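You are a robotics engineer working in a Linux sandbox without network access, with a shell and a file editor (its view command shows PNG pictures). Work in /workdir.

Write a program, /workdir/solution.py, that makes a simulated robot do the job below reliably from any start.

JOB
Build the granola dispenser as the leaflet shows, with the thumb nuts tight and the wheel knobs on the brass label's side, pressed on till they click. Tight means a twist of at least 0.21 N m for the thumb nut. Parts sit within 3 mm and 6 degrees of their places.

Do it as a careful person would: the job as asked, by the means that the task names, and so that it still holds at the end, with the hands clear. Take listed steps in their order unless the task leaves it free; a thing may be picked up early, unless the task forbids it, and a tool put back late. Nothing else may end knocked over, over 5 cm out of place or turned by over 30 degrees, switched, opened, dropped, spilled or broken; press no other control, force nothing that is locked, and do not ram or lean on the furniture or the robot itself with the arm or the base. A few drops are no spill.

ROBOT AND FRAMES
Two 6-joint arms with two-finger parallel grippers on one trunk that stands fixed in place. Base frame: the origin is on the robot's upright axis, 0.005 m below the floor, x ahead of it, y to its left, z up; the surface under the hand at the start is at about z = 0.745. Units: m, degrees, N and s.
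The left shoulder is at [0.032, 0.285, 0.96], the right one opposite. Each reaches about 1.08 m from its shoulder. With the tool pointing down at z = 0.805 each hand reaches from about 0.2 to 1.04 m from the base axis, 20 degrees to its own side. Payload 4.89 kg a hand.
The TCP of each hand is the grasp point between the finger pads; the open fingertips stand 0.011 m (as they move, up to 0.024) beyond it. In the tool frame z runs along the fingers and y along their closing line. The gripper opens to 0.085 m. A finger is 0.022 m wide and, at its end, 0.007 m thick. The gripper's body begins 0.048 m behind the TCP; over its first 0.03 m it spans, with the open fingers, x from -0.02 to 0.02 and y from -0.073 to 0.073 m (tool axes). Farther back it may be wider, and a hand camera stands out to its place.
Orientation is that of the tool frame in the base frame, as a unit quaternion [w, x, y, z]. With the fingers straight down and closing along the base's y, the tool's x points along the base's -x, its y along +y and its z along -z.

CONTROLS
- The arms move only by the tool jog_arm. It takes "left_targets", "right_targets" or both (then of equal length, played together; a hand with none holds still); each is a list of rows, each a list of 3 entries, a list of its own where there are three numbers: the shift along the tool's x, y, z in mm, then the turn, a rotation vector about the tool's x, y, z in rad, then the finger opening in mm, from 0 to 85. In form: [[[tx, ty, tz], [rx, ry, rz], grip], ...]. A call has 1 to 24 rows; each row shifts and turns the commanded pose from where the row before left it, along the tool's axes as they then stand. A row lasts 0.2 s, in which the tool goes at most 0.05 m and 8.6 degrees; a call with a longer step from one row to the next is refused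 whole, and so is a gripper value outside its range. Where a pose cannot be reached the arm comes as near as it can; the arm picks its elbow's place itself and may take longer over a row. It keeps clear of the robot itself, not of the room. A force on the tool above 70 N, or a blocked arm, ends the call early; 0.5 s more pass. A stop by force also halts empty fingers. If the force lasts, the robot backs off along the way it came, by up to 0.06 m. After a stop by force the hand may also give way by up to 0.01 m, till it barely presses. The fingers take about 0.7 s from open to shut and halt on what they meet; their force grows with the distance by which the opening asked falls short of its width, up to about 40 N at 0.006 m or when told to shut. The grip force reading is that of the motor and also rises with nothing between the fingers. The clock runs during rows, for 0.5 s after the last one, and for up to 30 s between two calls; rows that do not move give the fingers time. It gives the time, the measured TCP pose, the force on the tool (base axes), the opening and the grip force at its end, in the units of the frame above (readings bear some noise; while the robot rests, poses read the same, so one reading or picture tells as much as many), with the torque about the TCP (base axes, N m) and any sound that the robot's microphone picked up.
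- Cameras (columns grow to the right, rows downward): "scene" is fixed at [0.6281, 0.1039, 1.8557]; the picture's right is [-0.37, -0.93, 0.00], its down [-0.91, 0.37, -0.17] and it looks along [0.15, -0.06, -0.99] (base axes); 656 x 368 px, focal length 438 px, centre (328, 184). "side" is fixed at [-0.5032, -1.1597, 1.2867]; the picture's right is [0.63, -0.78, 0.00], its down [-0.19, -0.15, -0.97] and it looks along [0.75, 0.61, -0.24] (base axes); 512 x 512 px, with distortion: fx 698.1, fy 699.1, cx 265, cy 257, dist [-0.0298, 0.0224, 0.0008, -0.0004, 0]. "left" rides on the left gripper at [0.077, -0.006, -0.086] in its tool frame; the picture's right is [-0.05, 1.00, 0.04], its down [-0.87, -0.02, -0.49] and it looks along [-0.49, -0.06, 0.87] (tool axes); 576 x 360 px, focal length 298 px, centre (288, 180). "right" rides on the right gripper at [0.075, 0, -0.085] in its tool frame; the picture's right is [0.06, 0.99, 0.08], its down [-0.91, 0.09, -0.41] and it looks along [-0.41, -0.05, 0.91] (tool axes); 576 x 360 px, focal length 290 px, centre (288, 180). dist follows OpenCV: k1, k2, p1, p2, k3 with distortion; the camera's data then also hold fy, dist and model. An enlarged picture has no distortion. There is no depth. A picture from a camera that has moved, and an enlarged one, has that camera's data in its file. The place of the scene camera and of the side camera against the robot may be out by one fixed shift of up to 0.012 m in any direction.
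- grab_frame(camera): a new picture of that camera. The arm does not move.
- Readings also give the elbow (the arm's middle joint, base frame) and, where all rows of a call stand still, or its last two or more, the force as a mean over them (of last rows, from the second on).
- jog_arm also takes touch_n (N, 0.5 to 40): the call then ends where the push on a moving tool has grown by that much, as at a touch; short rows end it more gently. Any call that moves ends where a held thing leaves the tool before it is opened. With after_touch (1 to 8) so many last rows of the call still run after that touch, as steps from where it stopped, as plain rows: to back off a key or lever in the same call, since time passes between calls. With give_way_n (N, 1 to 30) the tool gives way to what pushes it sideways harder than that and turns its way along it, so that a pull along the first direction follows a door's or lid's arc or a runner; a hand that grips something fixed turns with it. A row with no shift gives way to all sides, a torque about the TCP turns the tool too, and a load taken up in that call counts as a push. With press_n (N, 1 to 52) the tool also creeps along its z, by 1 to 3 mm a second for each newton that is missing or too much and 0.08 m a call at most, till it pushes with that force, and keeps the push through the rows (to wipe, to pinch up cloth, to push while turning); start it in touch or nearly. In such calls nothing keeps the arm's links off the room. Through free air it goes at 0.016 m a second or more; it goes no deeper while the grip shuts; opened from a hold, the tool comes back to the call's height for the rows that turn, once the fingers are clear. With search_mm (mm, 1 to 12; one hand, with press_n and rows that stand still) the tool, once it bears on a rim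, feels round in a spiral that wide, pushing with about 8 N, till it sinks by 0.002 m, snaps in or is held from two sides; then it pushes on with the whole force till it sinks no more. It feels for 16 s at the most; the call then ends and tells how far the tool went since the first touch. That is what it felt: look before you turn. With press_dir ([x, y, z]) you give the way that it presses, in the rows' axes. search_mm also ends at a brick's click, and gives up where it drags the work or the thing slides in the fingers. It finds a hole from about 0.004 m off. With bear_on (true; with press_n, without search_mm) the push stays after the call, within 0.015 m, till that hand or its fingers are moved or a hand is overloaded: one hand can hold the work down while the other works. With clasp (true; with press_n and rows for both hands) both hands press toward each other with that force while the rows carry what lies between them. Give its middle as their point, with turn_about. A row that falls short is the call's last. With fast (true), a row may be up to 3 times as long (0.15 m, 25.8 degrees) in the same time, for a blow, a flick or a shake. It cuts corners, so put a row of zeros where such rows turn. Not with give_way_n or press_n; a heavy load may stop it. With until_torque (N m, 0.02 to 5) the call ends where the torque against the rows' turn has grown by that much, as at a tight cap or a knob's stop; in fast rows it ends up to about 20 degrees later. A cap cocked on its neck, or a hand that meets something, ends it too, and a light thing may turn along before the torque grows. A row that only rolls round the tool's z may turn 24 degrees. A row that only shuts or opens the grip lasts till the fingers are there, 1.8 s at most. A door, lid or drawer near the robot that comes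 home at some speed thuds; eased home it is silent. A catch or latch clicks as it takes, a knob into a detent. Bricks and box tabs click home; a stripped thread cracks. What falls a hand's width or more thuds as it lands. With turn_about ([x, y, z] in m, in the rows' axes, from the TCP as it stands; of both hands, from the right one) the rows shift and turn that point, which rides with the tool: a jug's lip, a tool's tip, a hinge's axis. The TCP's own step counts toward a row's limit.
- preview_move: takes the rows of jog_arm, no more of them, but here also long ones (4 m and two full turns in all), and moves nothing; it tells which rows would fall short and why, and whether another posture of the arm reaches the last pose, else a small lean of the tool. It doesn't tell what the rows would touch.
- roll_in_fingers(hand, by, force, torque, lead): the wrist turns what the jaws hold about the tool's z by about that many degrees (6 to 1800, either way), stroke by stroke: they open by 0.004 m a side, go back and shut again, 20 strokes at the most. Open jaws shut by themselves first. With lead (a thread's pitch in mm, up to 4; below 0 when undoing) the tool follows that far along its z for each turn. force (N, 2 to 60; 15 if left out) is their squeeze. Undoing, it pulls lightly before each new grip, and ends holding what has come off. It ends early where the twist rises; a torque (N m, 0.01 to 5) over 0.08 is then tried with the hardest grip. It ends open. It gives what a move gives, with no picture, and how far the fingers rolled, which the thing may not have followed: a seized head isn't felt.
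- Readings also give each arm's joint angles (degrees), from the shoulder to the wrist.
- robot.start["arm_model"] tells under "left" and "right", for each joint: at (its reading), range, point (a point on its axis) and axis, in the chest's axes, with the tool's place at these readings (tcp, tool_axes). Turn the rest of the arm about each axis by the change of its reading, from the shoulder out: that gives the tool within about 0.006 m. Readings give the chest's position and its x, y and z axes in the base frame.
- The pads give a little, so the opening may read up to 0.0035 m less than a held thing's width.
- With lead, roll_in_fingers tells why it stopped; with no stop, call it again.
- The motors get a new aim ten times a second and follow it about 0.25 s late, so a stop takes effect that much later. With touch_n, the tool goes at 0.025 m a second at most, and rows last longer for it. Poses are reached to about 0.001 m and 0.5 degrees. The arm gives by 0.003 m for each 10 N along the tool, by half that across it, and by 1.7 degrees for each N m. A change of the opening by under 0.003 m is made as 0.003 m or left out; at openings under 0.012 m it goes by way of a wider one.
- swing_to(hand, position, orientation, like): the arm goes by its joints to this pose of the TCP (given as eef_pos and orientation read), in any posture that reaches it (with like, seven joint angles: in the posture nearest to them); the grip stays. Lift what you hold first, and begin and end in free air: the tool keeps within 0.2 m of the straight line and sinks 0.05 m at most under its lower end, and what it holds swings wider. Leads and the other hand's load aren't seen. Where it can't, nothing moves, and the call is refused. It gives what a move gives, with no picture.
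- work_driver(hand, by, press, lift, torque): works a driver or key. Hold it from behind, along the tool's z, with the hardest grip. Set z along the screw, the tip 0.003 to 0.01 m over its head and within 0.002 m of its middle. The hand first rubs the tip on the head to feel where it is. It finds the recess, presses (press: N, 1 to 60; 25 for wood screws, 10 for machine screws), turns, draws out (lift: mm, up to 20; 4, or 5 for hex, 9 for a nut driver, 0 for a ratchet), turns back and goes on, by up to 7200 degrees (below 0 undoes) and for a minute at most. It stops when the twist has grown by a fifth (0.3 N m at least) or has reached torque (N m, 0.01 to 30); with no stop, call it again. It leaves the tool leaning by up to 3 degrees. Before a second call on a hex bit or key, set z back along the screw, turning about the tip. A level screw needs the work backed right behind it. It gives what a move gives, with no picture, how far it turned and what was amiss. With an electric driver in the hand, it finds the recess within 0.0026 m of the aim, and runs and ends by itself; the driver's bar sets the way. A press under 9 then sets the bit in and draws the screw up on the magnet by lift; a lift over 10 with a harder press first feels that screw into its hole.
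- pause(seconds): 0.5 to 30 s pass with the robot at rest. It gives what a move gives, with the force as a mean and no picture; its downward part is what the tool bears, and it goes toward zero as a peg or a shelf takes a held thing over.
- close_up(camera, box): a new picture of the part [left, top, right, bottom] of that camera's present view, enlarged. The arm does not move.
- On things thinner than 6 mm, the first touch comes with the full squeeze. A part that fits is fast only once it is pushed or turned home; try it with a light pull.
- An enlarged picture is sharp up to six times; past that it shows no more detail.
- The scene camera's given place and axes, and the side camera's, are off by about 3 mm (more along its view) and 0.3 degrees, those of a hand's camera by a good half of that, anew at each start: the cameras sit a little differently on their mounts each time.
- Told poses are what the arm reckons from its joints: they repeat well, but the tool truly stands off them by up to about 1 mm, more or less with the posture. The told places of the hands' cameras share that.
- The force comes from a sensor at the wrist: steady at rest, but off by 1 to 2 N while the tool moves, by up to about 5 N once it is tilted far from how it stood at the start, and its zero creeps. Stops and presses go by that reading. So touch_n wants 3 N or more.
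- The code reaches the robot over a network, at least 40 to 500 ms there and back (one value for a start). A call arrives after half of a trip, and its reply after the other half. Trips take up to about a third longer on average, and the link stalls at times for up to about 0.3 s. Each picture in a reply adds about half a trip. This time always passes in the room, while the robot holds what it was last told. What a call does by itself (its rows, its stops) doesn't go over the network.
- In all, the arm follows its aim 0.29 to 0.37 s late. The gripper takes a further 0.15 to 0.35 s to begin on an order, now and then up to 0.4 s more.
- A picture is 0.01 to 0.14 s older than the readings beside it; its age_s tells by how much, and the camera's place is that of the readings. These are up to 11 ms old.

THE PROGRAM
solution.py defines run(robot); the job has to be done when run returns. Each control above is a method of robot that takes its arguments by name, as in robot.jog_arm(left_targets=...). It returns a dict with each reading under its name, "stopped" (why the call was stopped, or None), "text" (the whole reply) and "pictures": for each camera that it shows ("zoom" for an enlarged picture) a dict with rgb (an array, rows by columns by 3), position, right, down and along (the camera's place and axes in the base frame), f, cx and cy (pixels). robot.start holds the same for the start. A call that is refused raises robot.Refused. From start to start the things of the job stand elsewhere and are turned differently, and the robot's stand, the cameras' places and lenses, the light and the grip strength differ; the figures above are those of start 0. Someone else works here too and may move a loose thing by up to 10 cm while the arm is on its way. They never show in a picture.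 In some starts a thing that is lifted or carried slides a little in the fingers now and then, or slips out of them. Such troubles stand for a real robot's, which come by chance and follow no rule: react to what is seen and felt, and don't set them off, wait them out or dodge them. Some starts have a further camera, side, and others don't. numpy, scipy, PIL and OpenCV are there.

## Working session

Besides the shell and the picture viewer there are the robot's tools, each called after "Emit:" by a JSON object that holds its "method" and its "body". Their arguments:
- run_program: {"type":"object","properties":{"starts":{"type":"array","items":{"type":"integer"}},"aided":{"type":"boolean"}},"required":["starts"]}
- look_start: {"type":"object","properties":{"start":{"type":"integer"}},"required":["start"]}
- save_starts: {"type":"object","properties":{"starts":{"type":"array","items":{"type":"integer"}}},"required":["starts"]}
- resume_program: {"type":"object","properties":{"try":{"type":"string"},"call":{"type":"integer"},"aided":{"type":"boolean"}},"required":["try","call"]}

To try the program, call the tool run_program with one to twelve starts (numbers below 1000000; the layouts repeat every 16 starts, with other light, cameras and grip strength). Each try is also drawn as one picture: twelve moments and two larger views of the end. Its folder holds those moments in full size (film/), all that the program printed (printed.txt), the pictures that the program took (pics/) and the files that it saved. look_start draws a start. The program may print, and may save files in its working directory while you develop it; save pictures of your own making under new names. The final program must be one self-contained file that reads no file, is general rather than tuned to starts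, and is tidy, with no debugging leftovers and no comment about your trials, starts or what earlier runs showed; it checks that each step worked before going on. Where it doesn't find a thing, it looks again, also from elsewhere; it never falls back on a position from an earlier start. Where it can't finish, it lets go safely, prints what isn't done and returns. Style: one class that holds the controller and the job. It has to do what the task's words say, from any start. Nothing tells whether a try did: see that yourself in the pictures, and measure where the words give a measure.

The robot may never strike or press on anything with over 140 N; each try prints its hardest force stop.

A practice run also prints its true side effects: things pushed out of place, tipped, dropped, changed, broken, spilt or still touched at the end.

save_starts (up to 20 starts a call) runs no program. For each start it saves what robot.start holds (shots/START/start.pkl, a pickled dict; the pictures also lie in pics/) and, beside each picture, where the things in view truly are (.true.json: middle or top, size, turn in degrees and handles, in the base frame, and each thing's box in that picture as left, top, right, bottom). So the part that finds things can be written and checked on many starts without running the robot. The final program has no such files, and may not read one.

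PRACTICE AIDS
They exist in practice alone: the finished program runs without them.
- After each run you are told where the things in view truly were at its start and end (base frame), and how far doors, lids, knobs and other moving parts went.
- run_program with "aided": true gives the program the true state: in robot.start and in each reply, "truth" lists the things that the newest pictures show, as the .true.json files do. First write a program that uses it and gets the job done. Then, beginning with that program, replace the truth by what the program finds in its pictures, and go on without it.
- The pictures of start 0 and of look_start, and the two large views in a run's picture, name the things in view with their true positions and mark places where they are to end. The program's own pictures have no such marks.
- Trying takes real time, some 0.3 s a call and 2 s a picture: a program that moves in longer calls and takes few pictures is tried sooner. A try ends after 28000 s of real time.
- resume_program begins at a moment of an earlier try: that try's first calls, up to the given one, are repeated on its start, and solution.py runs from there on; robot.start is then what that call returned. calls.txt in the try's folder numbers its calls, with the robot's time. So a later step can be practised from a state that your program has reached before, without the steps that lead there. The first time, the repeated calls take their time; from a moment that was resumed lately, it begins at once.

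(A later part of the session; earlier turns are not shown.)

```bash
cd /workdir && cat src/00_head.py src/03_arm.py src/05_shapes.py
```

```text
"""Builds the granola dispenser with two arms.

The scene camera finds the parts roughly. The hand cameras, calibrated on the bridge plate, fit
each part's edges to get its exact pose: on the table, in the fingers and once it is in its place.
Poses are 4 x 4 matrices in the base frame; lengths are in metres, except in the drawings (mm).
"""
import itertools
from types import SimpleNamespace

import cv2
import numpy as np
from scipy.spatial import ConvexHull
from scipy.spatial.distance import cdist
from scipy.spatial.transform import Rotation

MM = 0.001
HANDS = ("left", "right")
SIDE = {"left": 1.0, "right": -1.0}
UP = np.array([0.0, 0.0, 1.0])


# ---------------------------------------------------------------------------------- geometry

def shift(x=0.0, y=0.0, z=0.0):
    pose = np.eye(4)
    pose[:3, 3] = x, y, z
    return pose


def turn(axis, degrees):
    i, j = {"x": (1, 2), "y": (2, 0), "z": (0, 1)}[axis]
    pose = np.eye(4)
    pose[i, i] = pose[j, j] = np.cos(np.radians(degrees))
    pose[j, i] = np.sin(np.radians(degrees))
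    pose[i, j] = -pose[j, i]
    return pose


def nudge(six):
    """The pose made of a shift and a rotation vector."""
    pose = shift(*six[:3])
    pose[:3, :3] = cv2.Rodrigues(np.array(six[3:6], float))[0]
    return pose


def inv(pose):
    return np.linalg.inv(pose)


def carry(pose, points):
    return points @ pose[:3, :3].T + pose[:3, 3]


def unit(vectors):
    return vectors / (np.linalg.norm(vectors, axis=-1, keepdims=True) + 1e-12)


def wrap(degrees, period=360.0):
    return (degrees + period / 2) % period - period / 2


def heading(vector):
    return np.degrees(np.arctan2(vector[1], vector[0]))


def angle_between(a, b):
    return np.degrees(np.arccos(np.clip(unit(a) @ unit(b), -1, 1)))


def rotvec(pose):
    return Rotation.from_matrix(pose[:3, :3]).as_rotvec()


def gap(a, b):
    """How far two poses lie apart, in metres and in degrees."""
    return np.linalg.norm(a[:3, 3] - b[:3, 3]), np.degrees(np.linalg.norm(rotvec(inv(a) @ b)))


# ------------------------------------------------------------------------------------ solids
# A shape is a list of boxes and rods; one marked "cut" is taken out of those before it.

def box(length, width, bottom, top, x=0.0, y=0.0, cut=False, frame=np.eye(4), rod=False, seen=True):
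    pose = frame @ shift(x * MM, y * MM, (bottom + top) / 2 * MM)
    half = np.array([length, width, top - bottom]) / 2 * MM
    return SimpleNamespace(pose=pose, back=inv(pose), half=half, cut=cut, rod=rod, seen=seen)


def rod(diameter, bottom, top, **more):
    return box(diameter, diameter, bottom, top, rod=True, **more)


def beyond(solid, points):
    """How far points lie beyond each pair of a solid's faces; all below zero means inside."""
    local = np.abs(carry(solid.back, points))
    if solid.rod:
        return np.stack([np.hypot(local[..., 0], local[..., 1]), local[..., 2]], -1) - solid.half[1:]
    return local - solid.half


def inside(shape, points):
    filled = np.zeros(points.shape[:-1], bool)
    for solid in shape:
        filled[beyond(solid, points).max(-1) < 0] = not solid.cut
    return filled


def distance_to(shape, points):
    """Distance of points from a shape, with its hollows counted as filled."""
    nearest = np.full(points.shape[:-1], np.inf)
    for solid in shape:
        if not solid.cut:
            over = beyond(solid, points)
            nearest = np.minimum(nearest, np.linalg.norm(np.maximum(over, 0), axis=-1) + np.minimum(over.max(-1), 0))
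    return nearest


def hides(shape, points, eye):
    """Which points the shape hides from the eye."""
    spans = []
    for solid in shape:
        start = carry(solid.back, points)
        way = unit(carry(solid.back, eye) - start) + 1e-9
        ends = np.stack([(-solid.half - start) / way, (solid.half - start) / way])
        enter, leave = ends.min(0).max(1), ends.max(0).min(1)
        if solid.rod:
            a = (way[:, :2] ** 2).sum(1)
            b = (way[:, :2] * start[:, :2]).sum(1)
            root = np.sqrt(np.maximum(b * b - a * ((start[:, :2] ** 2).sum(1) - solid.half[0] ** 2), 0))
            enter, leave = np.maximum(enter, (-b - root) / a), np.minimum(leave, (-b + root) / a)
        spans.append((enter, leave))
    probes = np.maximum(np.concatenate(spans), 0) + 0.4 * MM
    filled = np.zeros(probes.shape, bool)
    for solid, (enter, leave) in zip(shape, spans):
        filled[(probes > enter) & (probes < leave)] = not solid.cut
    return (filled & (probes < np.linalg.norm(eye - points, axis=1))).any(0)


def creases(shape, spacing):
    """Points along a shape's edges, and the edges' directions there."""
    rows = []
    for solid in (solid for solid in shape if solid.seen):
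        local = []
        if solid.rod:
            count = max(24, int(2 * np.pi * solid.half[0] / spacing))
            for angle, end in itertools.product(np.arange(count) * 2 * np.pi / count, (-1, 1)):
                out = np.array([np.cos(angle), np.sin(angle), 0])
                local.append(((out + end * UP) * solid.half, np.cross(UP, out), out))
        else:
            for axis, a, b in itertools.product(range(3), (-1, 1), (-1, 1)):
                along, first, second = np.roll(np.eye(3), -axis, 0)
                count = int(2 * solid.half[axis] / spacing)
                for part in (np.arange(count) + 0.5) / max(count, 1) * 2 - 1:
                    local.append(((part * along + a * first + b * second) * solid.half, along, first))
        placed = np.array(local) @ solid.pose[:3, :3].T
        placed[:, 0] += solid.pose[:3, 3]
        rows.append(placed)
    points, along, first = np.concatenate(rows).transpose(1, 0, 2)
    second = np.cross(along, first)
    around = sum(inside(shape, points + 0.1 * MM * (a * first + b * second)).astype(int)
                 for a, b in itertools.product((-1, 1), repeat=2))
    return points[around % 2 == 1], along[around % 2 == 1]


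def flanks(shape, eye, spacing):
    """Points along the outlines of a shape's rods as the eye sees them, and their directions."""
    points, along = [np.zeros((0, 3))], [np.zeros((0, 3))]
    for solid in shape:
        local = carry(solid.back, eye)
        if solid.rod and solid.seen and not solid.cut and np.hypot(*local[:2]) > 3 * solid.half[0]:
            heights = np.arange(spacing / 2 - solid.half[2], solid.half[2], spacing)
            for side in (-1, 1):
                angle = np.arctan2(local[1], local[0]) + side * np.arccos(solid.half[0] / np.hypot(*local[:2]))
                rim = solid.half[0] * np.array([np.cos(angle), np.sin(angle), 0])
                points.append(carry(solid.pose, rim + heights[:, None] * UP))
                along.append(np.tile(solid.pose[:3, 2], (len(heights), 1)))
    return np.concatenate(points), np.concatenate(along)


# --------------------------------------------------------------------------------------- arm
# Joint angles are in degrees, from the shoulder to the wrist, without the reading that is always 0.

SHOULDER = {hand: np.array([0.06, 0.42 * SIDE[hand], 0.96]) for hand in HANDS}
UPPER_ARM, FOREARM, WRIST_ASIDE, WRIST_AHEAD, HAND_LENGTH = 0.425, 0.392, 0.134, 0.1, 0.242
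JOINT_RANGE = np.array([(-120, 120), (-45, 108), (7, 155), (-60, 268), (25, 155), (-170, 170)])
DOWN = turn("y", 180)
REST = {hand: shift(0.27, 0.74 * SIDE[hand], 1.08) @ turn("z", 60 * SIDE[hand]) @ DOWN for hand in HANDS}
PAD = np.array([(x, 0, -z) for x in range(-11, 12) for z in range(38)]) * MM  # a pad's face, from its tip
APPROACH = 0.08  # the hand comes in along its axis from this far
EASY_REACH = 0.87  # from the shoulder, with the fingers straight down
SLACK = 0.014  # the fingers open this much wider than a part


def arm_frames(hand, joints):
    """Frames at the elbow, at the forearm's end, at the wrist's middle and at the TCP."""
    side = SIDE[hand]
    elbow = shift(*SHOULDER[hand]) @ turn("z", -side * joints[0]) @ turn("y", joints[1]) @ shift(z=UPPER_ARM)
    fore = elbow @ turn("y", joints[2]) @ shift(z=FOREARM) @ turn("y", -joints[3])
    wrist = fore @ shift(WRIST_AHEAD, -side * WRIST_ASIDE) @ turn("x", side * (joints[4] - 90))
    return elbow, fore, wrist, wrist @ turn("z", side * joints[5]) @ shift(z=-HAND_LENGTH) @ DOWN


def arm_joints(hand, pose):
    """The joint angles for a tool pose with the elbow up, or None if it is out of reach."""
    side, along = SIDE[hand], pose[:3, 2]
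    wrist = pose[:3, 3] - HAND_LENGTH * along - SHOULDER[hand]
    if np.hypot(*wrist[:2]) < 0.25:
        return None
    bearing = np.arctan2(wrist[1], wrist[0]) + side * np.arcsin(WRIST_ASIDE / np.hypot(*wrist[:2]))
    out, across = np.array([np.cos(bearing), np.sin(bearing), 0]), np.array([-np.sin(bearing), np.cos(bearing), 0])
    pitch = np.arctan2(along @ out, -along[2])
    ahead = np.cos(pitch) * out + np.sin(pitch) * UP
    reach, height = wrist @ out - WRIST_AHEAD * np.cos(pitch), wrist[2] - WRIST_AHEAD * np.sin(pitch)
    bend = (reach ** 2 + height ** 2 - UPPER_ARM ** 2 - FOREARM ** 2) / (2 * UPPER_ARM * FOREARM)
    if abs(bend) > 1:
        return None
    elbow = np.arccos(bend)
    lift = np.arctan2(reach, height) - np.arctan2(FOREARM * np.sin(elbow), UPPER_ARM + FOREARM * bend)
    roll = np.arctan2(-pose[:3, 1] @ ahead, -pose[:3, 0] @ ahead)
    joints = np.degrees([-side * bearing, lift, elbow, lift + elbow + pitch,
                         np.pi / 2 + side * np.arcsin(np.clip(along @ across, -1, 1)), side * roll])
    return joints if ((joints > JOINT_RANGE[:, 0]) & (joints < JOINT_RANGE[:, 1])).all() else None


def fingertip(opening):
    """How far the fingertips stand beyond the TCP: they swing forward as they shut."""
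    return np.sqrt(0.057 ** 2 - (opening / 2 - 0.006) ** 2) - 0.0328


def finger_balls(opening):
    """Balls (x, y, z, radius in the tool frame) that fill the fingers."""
    tip = fingertip(opening)
    # Each row: distance from the tip, from the pad's face and from the finger's middle plane; radius.
    rows = np.array([(3, 3.5, 8, 3.8), (3, 3.5, 2.5, 3.8), (12, 6.5, 5, 7), (21, 6.5, 5, 7), (31, 6.5, 5, 7),
                     (45, 10, 6, 11), (50, 24, 6, 11), (66, 20, 6, 16)]) * MM
    return np.array([(a * x, b * (opening / 2 + y), tip - back, radius)
                     for back, y, x, radius in rows for a in (-1, 1) for b in (-1, 1)])


def finger_screen(opening):
    """The fingers as solids in the tool frame, somewhat enlarged, for what they hide from the hand's camera."""
    tip, face = fingertip(opening) / MM, opening / 2 / MM
    return [box(42, 150, -100, -46)] + [solid for side in (-1, 1) for solid in (
        box(25, 17, tip - 40, tip + 1.5, y=side * (face + 7)), box(32, 40, tip - 62, tip - 36, y=side * (face + 15)))]


# Gripper body, camera and wrist, with some room to spare.
HAND_BALLS = MM * np.array([(0, y, -68, 21) for y in (-54, -28, 28, 54)] + [(0, y, -60, 13) for y in (-12, 12)]
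                           + [(0, 0, -z, 47) for z in (118, 150, 185)] + [(0, 0, -225, 56), (0, 0, -262, 56)]
                           + [(81, 0, -98, 29), (56, 0, -114, 18), (-43, 0, -99, 28)])


def arm_balls(hand, joints, opening):
    """Balls in the base frame that fill an arm, the fingers first."""
    elbow, fore, wrist, tool = arm_frames(hand, joints)
    balls = np.concatenate([finger_balls(opening), HAND_BALLS])
    balls[:, :3] = carry(tool, balls[:, :3])
    aside = -SIDE[hand] * WRIST_ASIDE * fore[:3, 1]
    links = [fore[:3, 3] + part * aside for part in (0, 0.5, 1)] + [fore[:3, 3] + aside + 0.05 * fore[:3, 0]]
    links += list(np.linspace(fore[:3, 3], elbow[:3, 3], 7)[1:])
    return np.concatenate([balls, np.c_[links, np.full(len(links), 0.058)]])


def walls(length, width, bottom, top, thick):
    return ([box(thick, width, bottom, top, x=side * (length - thick) / 2) for side in (-1, 1)]
            + [box(length, thick, bottom, top, y=side * (width - thick) / 2) for side in (-1, 1)])


# ------------------------------------------------------------------------------------- parts
# Drawn at their largest size, each from the middle of its foot; the wheel from its middle.
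# The brass label is on the base's -y side, and the wheel's long axle end points along -y.

BAY, POST = 51, 126
AXLE, EASEL = turn("x", 90), turn("y", 31)
DRAWINGS = {
    "base": [box(293.4, 139.4, 0.6, 14)]
    + [solid for x in (-BAY, BAY) for solid in (box(91, 65, 14, 17, x), box(86, 60, 14, 17, x, cut=True))]
    + [solid for x in (-POST, POST) for solid in (rod(23.6, 14, 82, x=x), rod(8, 82, 106, x=x))],
    "bridge": [box(284, 58, 0, 10)] + [box(35, 31, 0, 10, x, cut=True) for x in (-BAY, BAY)]
    + [rod(9.5, 0, 10, x=x, cut=True) for x in (-POST, POST)],
    "dish": [box(84, 58, 0, 16), box(79, 53, 3, 16, cut=True)],
    "nut": [rod(30, 5, 15), rod(8.5, 5, 15, cut=True)],
    "chute": [box(34, 30, 2, 22), box(54, 44, 22, 76), box(48, 38, 25, 76, cut=True), box(28, 24, 0, 25, cut=True),
              box(9.2, 44, 43.4, 76, cut=True)],
    "wheel": [rod(8, -25.2, 42.8, frame=AXLE), rod(16, -17, 17, frame=AXLE)]
    + [box(41.7, 3, -17, 17, frame=AXLE @ turn("z", angle)) for angle in (0, 60, 120)],
    "knob": [rod(20, 0, 12), rod(34, 12, 24)],
    "hopper": [box(61, 51, 0, 14.3), box(55, 45, 0, 12, cut=True, seen=False), box(48, 38, 12, 14.3, cut=True),
               box(94, 58, 117.7, 118), box(88, 52, 117.7, 118, cut=True)],
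    "lid": [box(87, 51, 0.5, 6.5), box(95.8, 59.6, 6.5, 9.6), box(39.4, 12, 9.6, 27)],
    # The leaflet's lowest part, with its picture of the dispenser from above.
    "leaflet": [box(1, 420, 0, 100, 0.5, frame=EASEL), box(9, 440, 90, 110, cut=True, seen=False, frame=EASEL),
                box(0.6, 136, 11, 75, y=-124, frame=EASEL), box(1.2, 90, 30, 57, y=-124, frame=EASEL)],
    "pads": [box(22, 6.65, -26.2, 11.3, y=side * 46) for side in (-1, 1)]
    + [box(16, 7, -25, 5, y=side * 52.8, seen=False) for side in (-1, 1)]
    + [box(5, 110, 8.5, 12, x=side * 11, cut=True, seen=False) for side in (-1, 1)],
}
# What the fingers and the arm have to keep off.
BODIES = dict(DRAWINGS, dish=[box(84, 58, 0, 3)] + walls(84, 58, 0, 16, 2.5), nut=[rod(30, 0, 15)],
              wheel=[rod(8, -26, 43, frame=AXLE), rod(42, -17, 17, frame=AXLE)],
              leaflet=[box(120, 450, 0, 310, 55, frame=turn("y", 27)), box(180, 450, 0, 30, 95)],
              hopper=[box(62, 52, 0, 30), box(94, 58, 30, 60)] + walls(94, 58, 60, 118, 3))
# Height of a drawing's origin when the part rests on the table.
RESTING = dict.fromkeys(DRAWINGS, 0.0) | {"wheel": 18.9}
# Ways to hold a part: turn of the closing line from the part's y, width between the pads, middle of the
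# contact, lowest height for the fingertips, and a cost; from 6 on: only to fetch the part nearer.
GRIPS = {
    "dish": [(0, 58, (0, 0, 12), 5, 0), (90, 2.5, (40.7, 0, 12), 5, 6)],
    "bridge": [(0, 58, (0, 0, 8), 2, 0)],
    "nut": [(0, 30, (0, 0, 10), 4, 0)],
    "chute": [(90, 54, (0, 0, 65), 52, 0), (0, 44, (0, 0, 65), 52, 0.3)],
    "wheel": [(0, 69, (0, -8.8, 0), -12, 0), (90, 8, (0, -40, 0), -10, 6)],
    "knob": [(0, 34, (0, 0, 18), 4, 0)],
    "hopper": [(0, 58, (0, 0, 105), 90, 0), (0, 58, (28, 0, 103), 86, 1), (90, 3, (45.5, 0, 108), 96, 6)],
    "click": [(0, 75, (0, -15.5, 11), 6, 0), (0, 81, (0, -13.5, 0), -8, 0)],  # on a chute's back and its knob's face
    "lid": [(0, 12, (0, 0, 21), 13, 0), (90, 40, (0, 0, 21), 13, 1)],
}
# Where a part shows its colour (a rectangle's half sides and height), and the ranges of its warmth
# (red over blue), greenness (green over red) and brightness. The plainest to tell come first.
COLOURS = {
    "bridge": ((100, 22, 10), (-0.06, 0.12), (-0.07, 0.06), (90, 256)),
    "base": ((100, 55, 14), (0.02, 0.5), (-0.27, -0.01), (25, 170)),
    "lid": ((35, 22, 9.6), (-0.4, -0.02), (0.06, 0.45), (40, 220)),
    "knob": ((7, 7, 24), (-0.1, 0.22), (-0.1, 0.06), (0, 110)),
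    "wheel": ((8, 10, 8), (0.22, 0.8), (-0.5, -0.13), (50, 200)),
    "nut": ((7, 7, 15), (0.08, 0.7), (-0.22, 0.02), (40, 240)),
    "hopper": ((27, 22, 13), (-0.3, 0.13), (-0.02, 0.35), (45, 190)),
    "chute": ((25, 20, 72), (-0.05, 0.15), (-0.09, 0.05), (100, 256)),
    "dish": ((20, 10, 3), (-0.06, 0.14), (-0.07, 0.05), (40, 256)),
}
AREA, AREA_SIZE, CELL = shift(0.46, -0.9), (0.76, 1.8), 2 * MM  # where parts are looked for, and how finely
OVERVIEWS = ((0.78, 0.25, 15), (0.75, 0.55, 15), (0.62, 0.2, 0), (0.95, 0.15, 25), (0.95, 0.5, 25))  # x, y and lean
SPOTTED = 0.25  # the least merit of a part that is found anew
ROUND = ("nut", "knob")
SEEN = 0.45  # a part counts as seen when this share of its edges is found
TILTS = (0, 10, 20, 30, 38, 45, 52, 60)
# Where each part belongs: on which part, how high on that one's drawing, and how deep it goes in.
SEATS = {
    "dish": ("base", 14, 3), "bridge": ("base", 83, 25), "nut": ("bridge", 10, 15), "chute": ("bridge", -12, 22),
    "wheel": ("chute", 47.4, 50), "knob": ("wheel", 31, 12), "hopper": ("chute", 64, 12), "lid": ("hopper", 111.5, 6.5),
}
PITCH, TORQUE = 1.25, 0.33  # the studs' thread (mm), and the twist (N m) that the nuts are given
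# Close fits on a loose part: the mouth's length and width, and 1 for a collar or -1 for a plug.
MOUTHS = {"hopper": (55, 45, 1), "lid": (87, 51, -1)}
```

```bash
cd /workdir && cat src/10_motion.py src/15_look.py
```

```text
class DispenserBuilder:
    """The controller and the job. A step that can't be done raises RuntimeError."""

    def __init__(self, robot):
        self.robot = robot
        self.state = dict(robot.start)
        self.opening = {hand: min(self.width(hand), 0.085) for hand in HANDS}
        self.held = dict.fromkeys(HANDS)
        self.aim = {hand: self.tool(hand) for hand in HANDS}
        self.lenses = robot.start["pictures"]
        self.mount = {hand: inv(self.tool(hand)) @ self.camera_pose(self.lenses[hand]) for hand in HANDS}
        self.lens_error = {camera: np.eye(4) for camera in self.lenses}
        self.edges = {kind: creases(shape, 1.6 * MM) for kind, shape in DRAWINGS.items()}
        self.corners = {kind: creases(shape, 7 * MM)[0] for kind, shape in BODIES.items()}
        self.scale = 0.967
        self.table = 0.74
        self.things = []
        self.bounds = None
        self.snaps = 0

    # ------------------------------------------------------------------------------- readings

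    def call(self, control, **arguments):
        reply = getattr(self.robot, control)(**arguments)
        self.state.update(reply)
        self.snaps += any(sound in line for line in reply["text"].splitlines() if "heard" in line for sound in ("snap", "click"))
        return reply

    def tool(self, hand):
        pose = shift(*self.state[hand + "_eef_pos"])
        pose[:3, :3] = Rotation.from_quat(np.roll(self.state[hand + "_orientation"], -1)).as_matrix()
        return pose

    def joints(self, hand):
        return np.delete(self.state[hand + "_joint angles"], 2)

    def width(self, hand):
        return self.state[hand + "_gripper_width"]

    def force(self, hand):
        return np.array(self.state[hand + "_ft_force"])

    def at(self, x=0.0, y=0.0, z=0.0):
        """A shift given in the drawings' measures."""
        return shift(*np.array([x, y, z]) * self.scale * MM)

    # ------------------------------------------------------------------------------ clearance

    def room_around(self, balls, things):
        """The least distance from balls to any of the things."""
        least = 0.1
        for thing in things:
            local = carry(inv(self.sized(thing.pose)), balls[:, :3])
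            corners = self.corners[thing.kind]
            near = np.maximum(local - corners.max(0), corners.min(0) - local).max(1) < balls[:, 3] + 0.04
            if near.any():
                least = min(least, (distance_to(BODIES[thing.kind], local[near]) * self.scale - balls[near, 3]).min())
        return least

    def room(self, hand, joints, opening, things, load=None, alone=False):
        """The least distance of an arm and its load from the things, the other arm and the furniture."""
        balls = arm_balls(hand, joints, opening)
        if (balls[:, 2] - balls[:, 3]).min() < self.table - 1.0 * MM:
            return -1.0
        if load is not None:
            corners = carry(arm_frames(hand, joints)[3] @ self.sized(load.in_hand), self.corners[load.kind])
            balls = np.concatenate([balls, np.c_[corners, np.zeros(len(corners))]])
        least, other = self.room_around(balls, things), self.other(hand)
        if not alone:
            fixed = arm_balls(other, self.joints(other), self.width(other))
            least = min(least, (cdist(balls[:, :3], fixed[:, :3]) - balls[:, 3:] - fixed[:, 3]).min())
        return least

    @staticmethod
    def other(hand):
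        return HANDS[1 - HANDS.index(hand)]

    def standing(self, *but):
        """The things that are in no hand."""
        left_out = list(self.held.values()) + list(but)
        return [thing for thing in self.things if not thing.lost and not any(thing is one for one in left_out)]

    # --------------------------------------------------------------------------------- moving

    def jog(self, hand, poses, still=0, **options):
        """Leads a hand through poses, one to a row, and stays for some more rows. Gives the last reply."""
        chain = [self.aim[hand]] + list(poses)
        chain += chain[-1:] * still
        steps = [inv(a) @ b for a, b in zip(chain, chain[1:])]
        rows = [[(step[:3, 3] / MM).round(4).tolist(), rotvec(step).round(7).tolist(), float(self.opening[hand] / MM)]
                for step in steps]
        for first in range(0, len(rows), 24):
            reply = self.call("jog_arm", **{hand + "_targets": rows[first:first + 24]}, **options)
            if reply["stopped"]:
                break
        self.expect(hand, chain[-1])
        load = self.held[hand]
        if load is not None and ("left the tool" in reply["text"] or self.width(hand) < load.hold.width - 5 * MM):
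            load.pose, load.lost, self.held[hand] = self.tool(hand) @ load.in_hand, True, None
            raise RuntimeError(f"the {load.kind} slipped out of the fingers")
        return reply

    def expect(self, hand, pose):
        """Reckons the commanded pose: between the pose asked for and the measured one, and never far from that."""
        miss = inv(self.tool(hand)) @ pose
        limit = np.array([0.4 * MM] * 3 + [0.003] * 3)
        six = np.r_[miss[:3, 3], rotvec(miss)] / 2
        self.aim[hand] = self.tool(hand) @ nudge(six * (np.abs(six) < 1.5 * limit))

    @staticmethod
    def line(start, goal, step, angle=6.0):
        """Poses along the straight way from start to goal."""
        length, degrees = gap(start, goal)
        count = int(max(length / step, degrees / angle)) + 1
        change = inv(start) @ goal
        six = np.r_[change[:3, 3], rotvec(change)]
        return [start @ nudge(six * i / count) for i in range(1, count + 1)]

    def slide(self, hand, goal, step=0.015, still=0, **options):
        return self.jog(hand, self.line(self.aim[hand], goal, step), still, **options)

    def settle(self, hand, goal, points=np.zeros((1, 3)), within=0.4 * MM):
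        """Brings a hand to a pose, correcting it till the points (tool frame) are close to their places."""
        self.slide(hand, goal, still=2)
        for _ in range(3):
            if np.linalg.norm(carry(self.tool(hand), points) - carry(goal, points), axis=1).max() < within:
                break
            note('miss', pp(inv(self.tool(hand)) @ goal))
            self.jog(hand, [goal], still=1)

    def set_fingers(self, hand, opening):
        opening = float(np.clip(opening, 0, 0.085))
        if abs(opening - self.opening[hand]) > 0.5 * MM:
            self.opening[hand] = opening
            self.jog(hand, [], still=2)

    def raised(self, hand, pose, lift):
        """The pose lifted, and drawn toward the shoulder as far as the arm needs for that."""
        inward = unit((SHOULDER[hand] - pose[:3, 3]) * [1, 1, 0])
        for back in np.arange(0, 0.2 if lift > 0 else 0, 0.01):
            lifted = shift(*(back * inward + lift * UP)) @ pose
            joints = arm_joints(hand, lifted)
            if joints is not None and joints[2] > 20:
                return lifted
        return pose

    def route(self, hand, goal):
        """Poses that lead up, across over everything on the table, and down to the goal."""
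        start, load, things = self.aim[hand], self.held[hand], self.standing()
        straight = self.line(start, goal, 0.02)
        if gap(start, goal)[0] < 0.15 and all(self.free(hand, pose, 0.008) for pose in straight):
            return straight
        lowest = finger_balls(self.width(hand))[:, :3]
        if load is not None:
            lowest = np.concatenate([lowest, carry(self.sized(load.in_hand), self.corners[load.kind])])
        best, best_room = None, -np.inf
        for height in self.table + np.array([0.14, 0.19, 0.24, 0.31, 0.37]):
            over_start, over_goal = (self.raised(hand, pose, height - carry(pose, lowest)[:, 2].min()) for pose in (start, goal))
            first, last = arm_joints(hand, over_start), arm_joints(hand, over_goal)
            if last is None:
                continue
            first = self.joints(hand) if first is None else first
            fine = np.linspace(first, last, 25)
            frames = [arm_frames(hand, joints)[3] for joints in fine]
            pace = np.array([gap(a, b) for a, b in zip(frames, frames[1:])]).max(0) / (0.044, 8.0)
            across = np.linspace(first, last, int(24 * pace.max()) + 2)
            least = min(self.room(hand, joints, self.width(hand), things, load) for joints in across)
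            if least > best_room + 2 * MM:
                best_room = least
                best = (self.line(start, over_start, 0.025) + [arm_frames(hand, joints)[3] for joints in across[1:]]
                        + self.line(over_goal, goal, 0.025))
            if least > 0.025:
                break
        if best_room < 2 * MM:
            raise RuntimeError(f"the {hand} arm has no clear way")
        return best

    def travel(self, hand, goal):
        """Takes a hand to a pose in free air."""
        reply = self.jog(hand, self.route(hand, goal), still=2)
        note('travel miss', pp(inv(goal) @ self.tool(hand)))
        if not reply["stopped"] and gap(self.tool(hand), goal)[0] > 4 * MM:
            reply = self.slide(hand, goal, still=2)
        if reply["stopped"] or gap(self.tool(hand), goal)[0] > 6 * MM:
            raise RuntimeError(f"the {hand} arm didn't arrive: {reply['stopped']}")

    def parked(self, hand):
        return gap(self.tool(hand), REST[hand])[0] < 0.02

    def park(self, hand):
        """Takes an arm back to its own side, clear of the table and of the scene camera's view."""
        if not self.parked(hand):
            self.travel(hand, REST[hand])
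    # ------------------------------------------------------------------------------- pictures

    @staticmethod
    def camera_pose(picture):
        pose = shift(*picture["position"])
        pose[:3, :3] = Rotation.from_matrix(np.array([picture["right"], picture["down"], picture["along"]]).T).as_matrix()
        return pose

    def snap(self, camera, points=None):
        """A new view from a camera, enlarged as far as the given points allow."""
        lens = self.lenses[camera]
        size = np.array(lens["rgb"].shape[1::-1])
        part = 1.0
        if points is not None:
            pose = self.tool(camera) @ self.mount[camera] if camera in HANDS else self.camera_pose(lens)
            whole = SimpleNamespace(f=lens["f"], centre=np.array([lens["cx"], lens["cy"]]))
            where = np.clip(self.pixels(whole, carry(inv(pose @ self.lens_error[camera]), points)), 0, size)
            part = max((np.ptp(where, axis=0) / size).max(), 1 / 6)
        if part > 0.9:
            picture = self.call("grab_frame", camera=camera)["pictures"][camera]
        else:
            corner = np.clip((where.min(0) + where.max(0) - part * size) / 2, 0, size * (1 - part))
            frame = [int(value) for value in (*corner, *(corner + part * size))]
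            picture = self.call("close_up", camera=camera, box=frame)["pictures"]["zoom"]
        return self.view(camera, picture)

    def view(self, camera, picture):
        told = self.camera_pose(picture)
        view = SimpleNamespace(told=told, pose=told @ self.lens_error[camera], f=picture["f"], screens=[], levels={}, size=np.array(picture["rgb"].shape[1::-1]),
                               centre=np.array([picture["cx"], picture["cy"]]) - 0.5,
                               image=cv2.GaussianBlur(np.asarray(picture["rgb"], np.float32), (0, 0), 0.7))
        if camera in HANDS:
            view.tool = told @ inv(self.mount[camera])
            view.screens.append((finger_screen(self.width(camera)), view.tool))
        return view

    def around(self, kind, pose, margin):
        """Points that enclose a part with a margin."""
        corners = carry(self.sized(pose), self.corners[kind])
        return np.concatenate([corners + margin * way for way in np.concatenate([np.eye(3), -np.eye(3)])[[0, 1, 3, 4]]])

    @staticmethod
    def edge_maps(image):
        """For eight directions, how clearly an edge of that direction passes at or next to each pixel."""
        slope_x, slope_y = (cv2.Sobel(image, cv2.CV_32F, *order) / 8 for order in ((1, 0), (0, 1)))
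        xx, yy, xy = (slope_x ** 2).sum(2), (slope_y ** 2).sum(2), (slope_x * slope_y).sum(2)
        contrast = np.sqrt(xx + yy) / (image.mean(2) + 40)
        strength, doubled = contrast ** 2 / (contrast ** 2 + 0.06 ** 2), np.arctan2(-2 * xy, yy - xx)
        maps = []
        for direction in np.arange(8) * np.pi / 4:
            match = np.nan_to_num(strength * np.maximum(np.cos(doubled - np.float32(direction)), 0) ** 2)
            match = cv2.dilate(match, np.ones((3, 3)))
            maps.append(cv2.GaussianBlur(match, (0, 0), 0.7) - 0.5 * cv2.blur(match, (21, 21)))
        return np.array(maps)

    def search(self, view, kind, poses, shifts, screens=(), grain=0.7 * MM):
        """Tries each pose with each shift (base frame). Gives the one that suits the picture's edges best, and how well."""
        depth = np.linalg.norm(carry(self.sized(poses[0]), self.edges[kind][0]).mean(0) - view.pose[:3, 3])
        shrink = min(1.0, depth / view.f / grain)
        maps = self.edge_maps(cv2.resize(view.image, None, fx=shrink, fy=shrink, interpolation=cv2.INTER_AREA))
        maps[:, [0, -1]] = maps[:, :, [0, -1]] = 0
        limit = np.array(maps.shape[:0:-1]) - 1
        local_shifts = (shifts @ view.pose[:3, :3]).astype(np.float32)
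        best, best_score = poses[0], -1.0
        for pose in poses:
            points, along = self.outline(view, kind, self.sized(pose), screens, shifts.max() * view.f / depth)
            if len(points) < 15:
                continue
            chosen = np.linspace(0, len(points) - 1, min(len(points), 130)).astype(int)
            to_camera = inv(view.pose) @ self.sized(pose)
            local = carry(to_camera, points[chosen])
            tangent = self.pixels(view, carry(to_camera, (points + MM * along)[chosen])) - self.pixels(view, local)
            direction = np.round(heading(tangent.T) / 22.5).astype(int) % 8
            where = (self.pixels(view, local.astype(np.float32) + local_shifts[:, None]) + 0.5) * shrink
            where = np.clip(where, 0, limit).astype(int)
            scores = maps[direction, where[..., 1], where[..., 0]].mean(1)
            if scores.max() > best_score:
                best, best_score = shift(*shifts[scores.argmax()]) @ pose, scores.max()
        return best, best_score

    @staticmethod
    def grid(first, second, reach, step=1.4 * MM):
        """Shifts along two directions that fill a circle."""
        steps = np.arange(-int(reach / step), int(reach / step) + 1) * step
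        return np.array([a * first + b * second for a in steps for b in steps if np.hypot(a, b) <= reach])

    def refine(self, views, kind, pose, spread, screens=(), frame=None, reaches=(2.0, 1.2, 0.8, 0.5)):
        """Fits a part's pose; spread is how far it may be off along (mm) and about (degrees) the frame's axes."""
        frame = pose if frame is None else frame
        rest = self.sized(inv(frame) @ pose)
        spread = np.r_[np.array(spread[:3]) * MM, np.radians(spread[3:])]
        six, share = self.fit(views, kind, lambda x: frame @ nudge(x) @ rest, spread, screens, reaches)
        return frame @ nudge(six) @ inv(frame) @ pose, share

    def locate(self, view, kind, pose, reach, swing, screens=(), height=0.7, coarse=1.0):
        """Finds a standing thing within reach (m) and swing (degrees) of a pose. Gives its pose and the share of its edges seen."""
        step = np.degrees(coarse * 1.6 * MM / np.abs(self.corners[kind][:, :2]).max())
        count = 0 if kind in ROUND else int(swing / step)
        centre = shift(*pose[:3, 3])
        poses = [centre @ turn("z", i * step) @ inv(centre) @ pose for i in range(-count, count + 1)]
        shifts = self.grid(*np.eye(3)[:2], reach, coarse * 1.4 * MM)
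        rough, _ = self.search(view, kind, poses, shifts, screens, coarse * 0.7 * MM)
        return self.refine([view], kind, rough, (3 * coarse, 3 * coarse, height, 0.05, 0.05, 3), screens,
                           shift(*rough[:3, 3]), coarse * np.array([2.0, 1.2, 0.8, 0.5]))

    def viewpoint(self, hand, point, bearing, lean, distance):
        """The tool pose from which the hand's camera looks at a point along a bearing, leaning from straight down."""
        sight = unit(self.mount[hand][:3, :3] @ [0, -0.2, 1])
        pose = turn("z", bearing) @ turn("y", np.degrees(np.arctan2(-sight[0], sight[2])) - lean) @ DOWN
        pose[:3, 3] = point - pose[:3, :3] @ (self.mount[hand][:3, 3] + distance * sight)
        return pose

    def free(self, hand, pose, margin=0.02, alone=False):
        """Whether the hand, as it is, can stand at a pose."""
        joints = arm_joints(hand, pose)
        return (joints is not None and joints[2] > 12
                and self.room(hand, joints, self.width(hand), self.standing(), self.held[hand], alone) > margin)

    def calibrate(self, hand):
        """Learns from the open fingers' pads how the hand's camera truly sits. Tells whether they were seen well."""
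        self.set_fingers(hand, 0.085)
        self.lens_error[hand] = np.eye(4)
        view = self.snap(hand, carry(self.tool(hand), self.edges["pads"][0] * 1.2))
        view.screens = []
        size, self.scale = self.scale, 1.0
        shifts = np.array(list(itertools.product(np.arange(-7, 7.1, 0.7) * MM, repeat=3)))
        rough, _ = self.search(view, "pads", [view.tool], shifts)
        pads, share = self.refine([view], "pads", rough, (2, 2, 2, 0.01, 0.01, 0.01))
        self.scale = size
        if share > 0.65:
            self.lens_error[hand] = inv(view.pose) @ view.tool @ inv(pads) @ view.pose
        note('lens', pp(self.lens_error[hand]))
        return share > 0.65

    def gauge(self, views, thing):
        """Fits a part's pose and size to views from several sides. Gives them and the share of its edges seen."""
        first, _ = self.locate(views[0], thing.kind, thing.pose, 0.025, 4, height=10)
        first, _ = self.refine(views[:1], thing.kind, first, (3, 3, 10, 0.05, 0.05, 1), reaches=(5, 3, 2, 1))
        eye, fits = views[0].pose[:3, 3], []
        for grown in np.arange(-0.06, 0.061, 0.01):
            pose = shift(*grown * (first[:3, 3] - eye)) @ first
            x, share = self.fit(
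                views, thing.kind, lambda x: self.sized(pose @ nudge(x)) @ np.diag([1 + grown + x[6]] * 3 + [1]),
                (0.005, 0.005, 0.005, 0.001, 0.001, 0.02, 0.01), reaches=(3, 2, 1.2, 0.8, 0.6))
            fits.append((pose @ nudge(x), self.scale * (1 + grown + x[6]), share))
        return max(fits, key=lambda fit: fit[2])

    def measure(self, hand, thing):
        """Learns the parts' size and the table's height by looking at a part from three sides."""
        out = heading(thing.pose[:3, 3] - SHOULDER[hand])
        views = []
        for lean, distance in ((5, 0.38), (-15, 0.24), (40, 0.26)):
            tries = (self.viewpoint(hand, thing.pose[:3, 3], out, lean + more, distance + back)
                     for more in (0, -10, 10, 20, 30) for back in (0, 0.05, 0.1))
            pose = next((pose for pose in tries if self.free(hand, pose, 0.03)), None)
            if pose is not None:
                self.travel(hand, pose)
                views.append(self.snap(hand, self.around(thing.kind, thing.pose, 0.025)))
        pose, scale, share = self.gauge(views, thing)
        thing.lost = len(views) < 2 or share < 0.6
        if thing.lost:
            raise RuntimeError(f"the {thing.kind} couldn't be measured")
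        thing.pose, self.scale, self.table = pose, scale, pose[2, 3]
```

```bash
cd /workdir && cat src/20_fit.py src/25_survey.py
```

```text
    # -------------------------------------------------------------------------- fitting edges

    @staticmethod
    def pixels(view, local):
        """Columns and rows of points that are given in the camera's frame."""
        return view.f * local[..., :2] / np.maximum(local[..., 2:], 0.01) + view.centre

    @staticmethod
    def sample(image, pixels):
        flat = pixels.reshape(len(pixels), -1, 2).astype(np.float32)
        values = cv2.remap(image, flat, None, cv2.INTER_LINEAR, borderMode=cv2.BORDER_REPLICATE)
        return values.reshape(pixels.shape[:-1] + image.shape[2:])

    def sized(self, pose):
        """The pose of a drawing, with the size that the parts have at this start."""
        return pose @ np.diag([self.scale, self.scale, self.scale, 1.0])

    def outline(self, view, kind, drawing, screens=(), margin=0.0):
        """The edge points of a part (drawing: its sized pose) that a view shows, and their directions."""
        shape = DRAWINGS[kind]
        eye = view.pose[:3, 3]
        local_eye = carry(inv(drawing), eye)
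        points, along = map(np.concatenate, zip(self.edges[kind], flanks(shape, local_eye, 1.5 * MM)))
        world = carry(drawing, points)
        where = self.pixels(view, carry(inv(view.pose), world))
        shown = ((where > 3 - margin) & (where < view.size - 4 + margin)).all(1)
        shown &= np.abs((unit(points - local_eye) * along).sum(1)) < 0.97
        shown &= ~hides(shape, points, local_eye)
        for screen, pose in list(screens) + view.screens:
            shown &= ~hides(screen, carry(inv(pose), world), carry(inv(pose), eye))
        return points[shown], along[shown]

    def trace(self, view, to_camera, points, along, reach):
        """Looks to both sides of each edge point, by reach pixels, for an edge in the picture."""
        where = self.pixels(view, carry(to_camera, points))
        tangent = unit(self.pixels(view, carry(to_camera, points + MM * along)) - where)
        normal = tangent[:, ::-1] * [1, -1]
        steps = np.arange(-np.ceil(reach) - 1.5, np.ceil(reach) + 1.6, 0.5)
        grid = (where[:, None, None] + normal[:, None, None] * steps[:, None, None]
                + tangent[:, None, None] * np.arange(-2, 3)[:, None])
        profile = self.sample(view.image, grid).mean(2)
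        slope = np.linalg.norm(profile[:, 2:] - profile[:, :-2], axis=2)
        before, here, after = slope[:, :-2], slope[:, 1:-1], slope[:, 2:]
        contrast = here / (profile[:, 2:-2].mean(2) + 40)
        peak = (here >= before) & (here > after) & (contrast > 0.02)
        offset = steps[2:-2] + 0.25 * (after - before) / np.maximum(2 * here - before - after, 1e-6)
        merit = peak * np.sqrt(contrast) * np.exp(-(steps[2:-2] / reach) ** 2)
        best = np.arange(len(points)), merit.argmax(1)
        weight = peak[best] * contrast[best] / (contrast[best] + 0.05)
        return where + normal * np.where(peak[best], offset[best], 0)[:, None], normal, weight

    def fit(self, views, kind, place, spread, screens=(), reaches=(3.0, 1.5, 0.8, 0.5)):
        """Finds the numbers x for which the drawing, at the sized pose place(x), lies on the views' edges.

        Each number is expected within its spread of zero; reaches are how far (mm) each round looks for edges.
        Gives the numbers and the share of edge points found, in the direction where that is least.
        """
        spread = np.array(spread, float)
        x, share = np.zeros(len(spread)), 0.0
        for reach in reaches:
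            traced = []
            for view in views:
                to_camera = inv(view.pose) @ place(x * spread)
                points, along = self.outline(view, kind, place(x * spread), screens)
                if len(points) > 8:
                    span = max(1.5, reach * MM * view.f / np.median(carry(to_camera, points)[:, 2]))
                    traced.append((view, points, *self.trace(view, to_camera, points, along, span), np.full(len(points), span)))
            if not traced:
                break
            normals, weight, span = (np.concatenate([row[i] for row in traced]) for i in (3, 4, 5))

            def misses(values):
                pose = place(values * spread)
                return np.concatenate([((self.pixels(view, carry(inv(view.pose) @ pose, points)) - found) * normal).sum(1)
                                       for view, points, found, normal, _, _ in traced])

            miss = misses(x)
            slopes = np.stack([(misses(x + 1e-3 * step) - miss) / 1e-3 for step in np.eye(len(x))], 1)
            for _ in range(6):
                trust = 0.25 * weight / (1 + (4 * miss / span) ** 2) ** 2
                step = np.linalg.solve(slopes.T @ (slopes * trust[:, None]) + np.eye(len(x)), -slopes.T @ (trust * miss) - x)
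                x, miss = x + step, miss + slopes @ step
            met = normals[(weight > 0) & (np.abs(miss) < np.maximum(1.0, 0.7 * span))]
            share = np.linalg.eigvals(np.linalg.solve(normals.T @ normals + np.eye(2), met.T @ met)).real.min()
        return x * spread, share

    # ------------------------------------------------------------------------ surveying the table

    def mosaic(self, camera):
        """A camera's whole view, put together from enlarged pictures where it shows the work area."""
        times = 2 if camera in HANDS else 4
        picture = self.call("grab_frame", camera=camera)["pictures"][camera]
        whole = self.view(camera, picture)
        (width, height), tile = whole.size, whole.size // times
        image = cv2.resize(np.asarray(picture["rgb"], np.float32), None, fx=times, fy=times)
        area = np.mgrid[0.45:1.2:0.02, -0.85:0.85:0.02, self.table:self.table:1j].reshape(3, -1).T
        wanted = (self.pixels(whole, carry(inv(whole.pose), area)) // tile).tolist()
        for column, row in itertools.product(range(times), repeat=2):
            if [column, row] in wanted:
                frame = [int(value) for value in (*tile * (column, row), *tile * (column + 1, row + 1))]
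                zoom = self.call("close_up", camera=camera, box=frame)["pictures"]["zoom"]
                image[row * height:(row + 1) * height, column * width:(column + 1) * width] = zoom["rgb"]
        return self.view(camera, dict(picture, rgb=image, **{key: picture[key] * times for key in ("f", "cx", "cy")}))

    @staticmethod
    def flatten(view, frame, size, step):
        """The view as it falls on a frame's x-y plane, with columns along x and rows along y; NaN where it ends."""
        lens = np.array([[view.f, 0, view.centre[0]], [0, view.f, view.centre[1]], [0, 0, 1]])
        plane = (inv(view.pose) @ frame)[:3, [0, 1, 3]] * [step, step, 1]
        return cv2.warpPerspective(view.image, lens @ plane, (round(size[0] / step), round(size[1] / step)),
                                   flags=cv2.WARP_INVERSE_MAP | cv2.INTER_LINEAR, borderValue=(np.nan,) * 3)

    def level_maps(self, view, height):
        """The edge maps of the work area for edges at some height over the table."""
        if height not in view.levels:
            flat = self.flatten(view, AREA @ shift(z=self.table + height), AREA_SIZE, CELL / 2)
            view.levels[height] = self.edge_maps(flat)[:, ::2, ::2].copy()
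        return view.levels[height]

    def candidates(self, view, kind):
        """The poses in the work area at which a part's upper edges suit a view best, and how well."""
        points, along = self.edges[kind]
        shown = ~hides(DRAWINGS[kind], points, 100 * UP) & (np.abs(along[:, 2]) < 0.9)
        shown &= ~inside(DRAWINGS[kind], points + 0.3 * MM * np.array([(1, 1, 3), (1, -1, 3), (-1, 1, 3), (-1, -1, 3)])[:, None]).any(0)
        chosen = np.flatnonzero(shown)[np.linspace(0, shown.sum() - 1, 90).astype(int)]
        points, along = carry(self.sized(self.at(z=RESTING[kind])), points[chosen]), along[chosen]
        levels, lengthwise = np.round(points[:, 2] / (5 * MM)) * 5 * MM, np.abs(along[:, 0]) > np.abs(along[:, 1])
        rows, columns = self.level_maps(view, levels[0]).shape[1:]
        best, turns = np.zeros((rows, columns), np.float32), np.zeros((rows, columns))
        step = np.degrees(3 * MM / np.abs(points[:, :2]).max())
        for angle in [0] if kind in ROUND else np.arange(0, 360 if kind == "wheel" else 180, step):
            offsets = np.round(carry(turn("z", angle), points)[:, :2] / CELL).astype(int)
            directions = np.round((heading(along.T) + angle) / 22.5).astype(int) % 8
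            sums = np.zeros((2, rows + 200, columns + 200), np.float32)
            for (x, y), level, direction, group in zip(100 - offsets, levels, directions, lengthwise):
                sums[int(group), y:y + rows, x:x + columns] += self.level_maps(view, level)[direction]
            score = np.minimum(sums[0] / int((~lengthwise).sum()), sums[1] / int(lengthwise.sum()))[100:-100, 100:-100]
            turns[score > best], best = angle, np.maximum(best, score)
        for _ in range(8):
            _, score, _, (column, row) = cv2.minMaxLoc(best)
            cv2.circle(best, (column, row), int(0.02 / CELL), 0, -1)
            yield score, AREA @ shift(column * CELL, row * CELL, self.table) @ turn("z", turns[row, column]) @ self.at(z=RESTING[kind])

    def coloured(self, view, kind, pose):
        """Whether the view shows a part's colour at a pose."""
        half, *ranges = COLOURS[kind]
        points = np.array([(a, b, 1) for a, b in itertools.product((-1, 0, 1), repeat=2) if a or b]) * half * MM
        red, green, blue = np.median(self.sample(view.image, self.pixels(view, carry(inv(view.pose) @ self.sized(pose), points))), 0)
        total = red + green + blue
        values = (red - blue) / (total + 30), (green - red) / (total + 30), total / 3
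        return all(low < value < high for value, (low, high) in zip(values, ranges))

    def spot(self, view, kind):
        """The likeliest pose in a view for a part that stands clear of the known things, and how likely it is."""
        found = [(None, 0.0)]
        for score, rough in self.candidates(view, kind):
            thing = SimpleNamespace(kind=kind, pose=rough)
            for flip in (0, 180)[:1 + (kind == "wheel")] if self.fits(thing, rough, -2 * MM) else ():
                pose, share = self.refine([view], kind, rough @ turn("z", flip), (3, 3, 2, 0.05, 0.05, 3),
                                          self.screens(thing), shift(*rough[:3, 3]), (4, 3, 2, 1.5))
                found.append((pose, score * share * self.coloured(view, kind, pose)))
                pose[2, 3] = rough[2, 3]
        return max(found, key=lambda one: one[1])

    def find(self, view, thing):
        """Looks for a lost thing in a view: on the dispenser if it was there, and else anywhere on the table."""
        if thing.kind == "leaflet":
            thing.pose, share = self.locate(view, "leaflet", shift(1.05, 0.25, self.table), 0.55, 35, height=3, coarse=6)
            thing.lost = share < 0.25
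            return
        if thing.side is not None and thing.pose is not None:
            reach, swing, coarse = (0.14, 45, 2.5) if thing.kind == "base" else (0.005, 3, 1.5)
            pose, share = self.locate(view, thing.kind, thing.pose, reach, swing, self.screens(thing), coarse=coarse)
            thing.lost = share < 0.6
            if thing.kind == "base" and not thing.lost:
                self.follow(pose @ inv(thing.pose))
        if thing.lost:
            pose, merit = self.spot(view, thing.kind)
            note('spot', thing.kind, round(merit, 2))
            if merit > SPOTTED and thing.kind == "base" and thing.pose is not None:
                self.follow(pose @ turn("z", 180 * (pose[:3, 0] @ thing.pose[:3, 0] < 0)) @ inv(thing.pose))
            elif merit > SPOTTED:
                thing.pose, thing.side = pose, 0 if thing.kind == "base" else None
            thing.lost = merit <= SPOTTED

    def overviews(self):
        """Views of the table: from the scene camera, and then from the hands' cameras at several places."""
        for hand in HANDS:
            self.park(hand)
        yield self.mosaic("scene")
        for (x, y, lean), hand in itertools.product(OVERVIEWS, HANDS):
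            pose = self.viewpoint(hand, np.array([x, y * SIDE[hand], self.table]), 0, lean, 0.5)
            self.park(self.other(hand))
            if self.free(hand, pose):
                self.travel(hand, pose)
                yield self.mosaic(hand)

    def find_lost(self):
        """Looks for all lost things, from as many places as that takes."""
        for view in self.overviews() if any(thing.lost for thing in self.things) else ():
            for thing in self.things:
                if thing.lost:
                    self.find(view, thing)
            if not any(thing.lost for thing in self.things):
                return
        for thing in self.things:
            if thing.lost:
                raise RuntimeError(f"a {thing.kind} is nowhere to be seen")

    def survey(self):
        """Finds all things, their size and the table's height."""
        for hand in HANDS:
            calibrated = self.calibrate(hand)
            self.park(hand)
            if not calibrated:
                self.calibrate(hand)
        view, merits = self.mosaic("scene"), {}
        self.things = []
        for self.scale in (0.935, 0.957, 0.98, 1.0):
            merits[self.scale] = self.spot(view, "bridge")[1]
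        self.scale = max(merits, key=merits.get)
        self.things = [SimpleNamespace(kind=kind, pose=None, side=None, lost=True, in_hand=None, hold=None)
                       for kind in ("leaflet", *COLOURS) for _ in range(1 if kind in ("leaflet", "base", "bridge") else 2)]
        for thing in self.things:
            self.find(view, thing)
        self.find_lost()
        bridge = self.loose("bridge")[0]
        self.measure(HANDS[int(bridge.pose[1, 3] < 0)], bridge)
        seen, share = self.locate(view, "bridge", bridge.pose, 0.025, 2, height=10, coarse=2)
        if share > 0.6:
            self.lens_error["scene"] = inv(view.told) @ shift(*(bridge.pose - seen)[:3, 3]) @ view.pose
        note('scene error', pp(self.lens_error["scene"]), self.scale, self.table)
        for thing in self.things:
            thing.pose, thing.lost = (thing.pose, False) if thing is bridge else (None, True)
        self.find_lost()
        outlines = [carry(self.sized(thing.pose), self.corners[thing.kind]) for thing in self.things if thing.kind != "leaflet"]
        self.bounds = ConvexHull(np.concatenate(outlines)[:, :2]).equations
        return True

    def label_contrast(self, face):
        """How much brighter the middle of one of the base's long sides is than the rest; None if it can't be seen."""
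        base = self.part("base")
        strip = np.array([(x, -70.2, z) for x in range(-70, 71, 2) for z in (5, 7, 9)]) * MM
        points = carry(self.sized(base.pose @ face), strip)
        for lean, aside, hand in itertools.product((45, 35, 25), (0, 25, -25, 50, -50), sorted(HANDS, key=self.parked)):
            pose = self.viewpoint(hand, points.mean(0), heading((base.pose @ face)[:3, 1]) + aside, lean, 0.28)
            eye = (pose @ self.mount[hand])[:3, 3]
            hidden = any(hides(shape, carry(inv(at), points), carry(inv(at), eye)).any() for shape, at in self.screens(base))
            if not hidden and self.free(hand, pose, 0.03, alone=True):
                self.park(self.other(hand))
                self.travel(hand, pose)
                self.confirm(hand, base, 0.012, 3)
                points = carry(self.sized(base.pose @ face), strip)
                view = self.snap(hand, points)
                red = self.sample(view.image, self.pixels(view, carry(inv(view.pose), points)))[:, 0]
                along = np.abs(strip[:, 0]) / MM
                return np.median(red[along < 38]) / np.median(red[along > 44])
        return None

    def read_label(self):
        """Turns the base's frame so that the brass label lies on its -y side."""
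        base = self.part("base")
        near, far = sorted((np.eye(4), turn("z", 180)), key=lambda face: -(base.pose @ face)[0, 1])
        here = self.label_contrast(near)
        there = self.label_contrast(far) if here is None or here < 1.5 else 1.0
        note('label', here, there)
        if here is None and there is None:
            raise RuntimeError("the brass label can't be seen")
        base.pose = base.pose @ (near if (here or 1.3) > (there or 1.3) else far)
        return True
```

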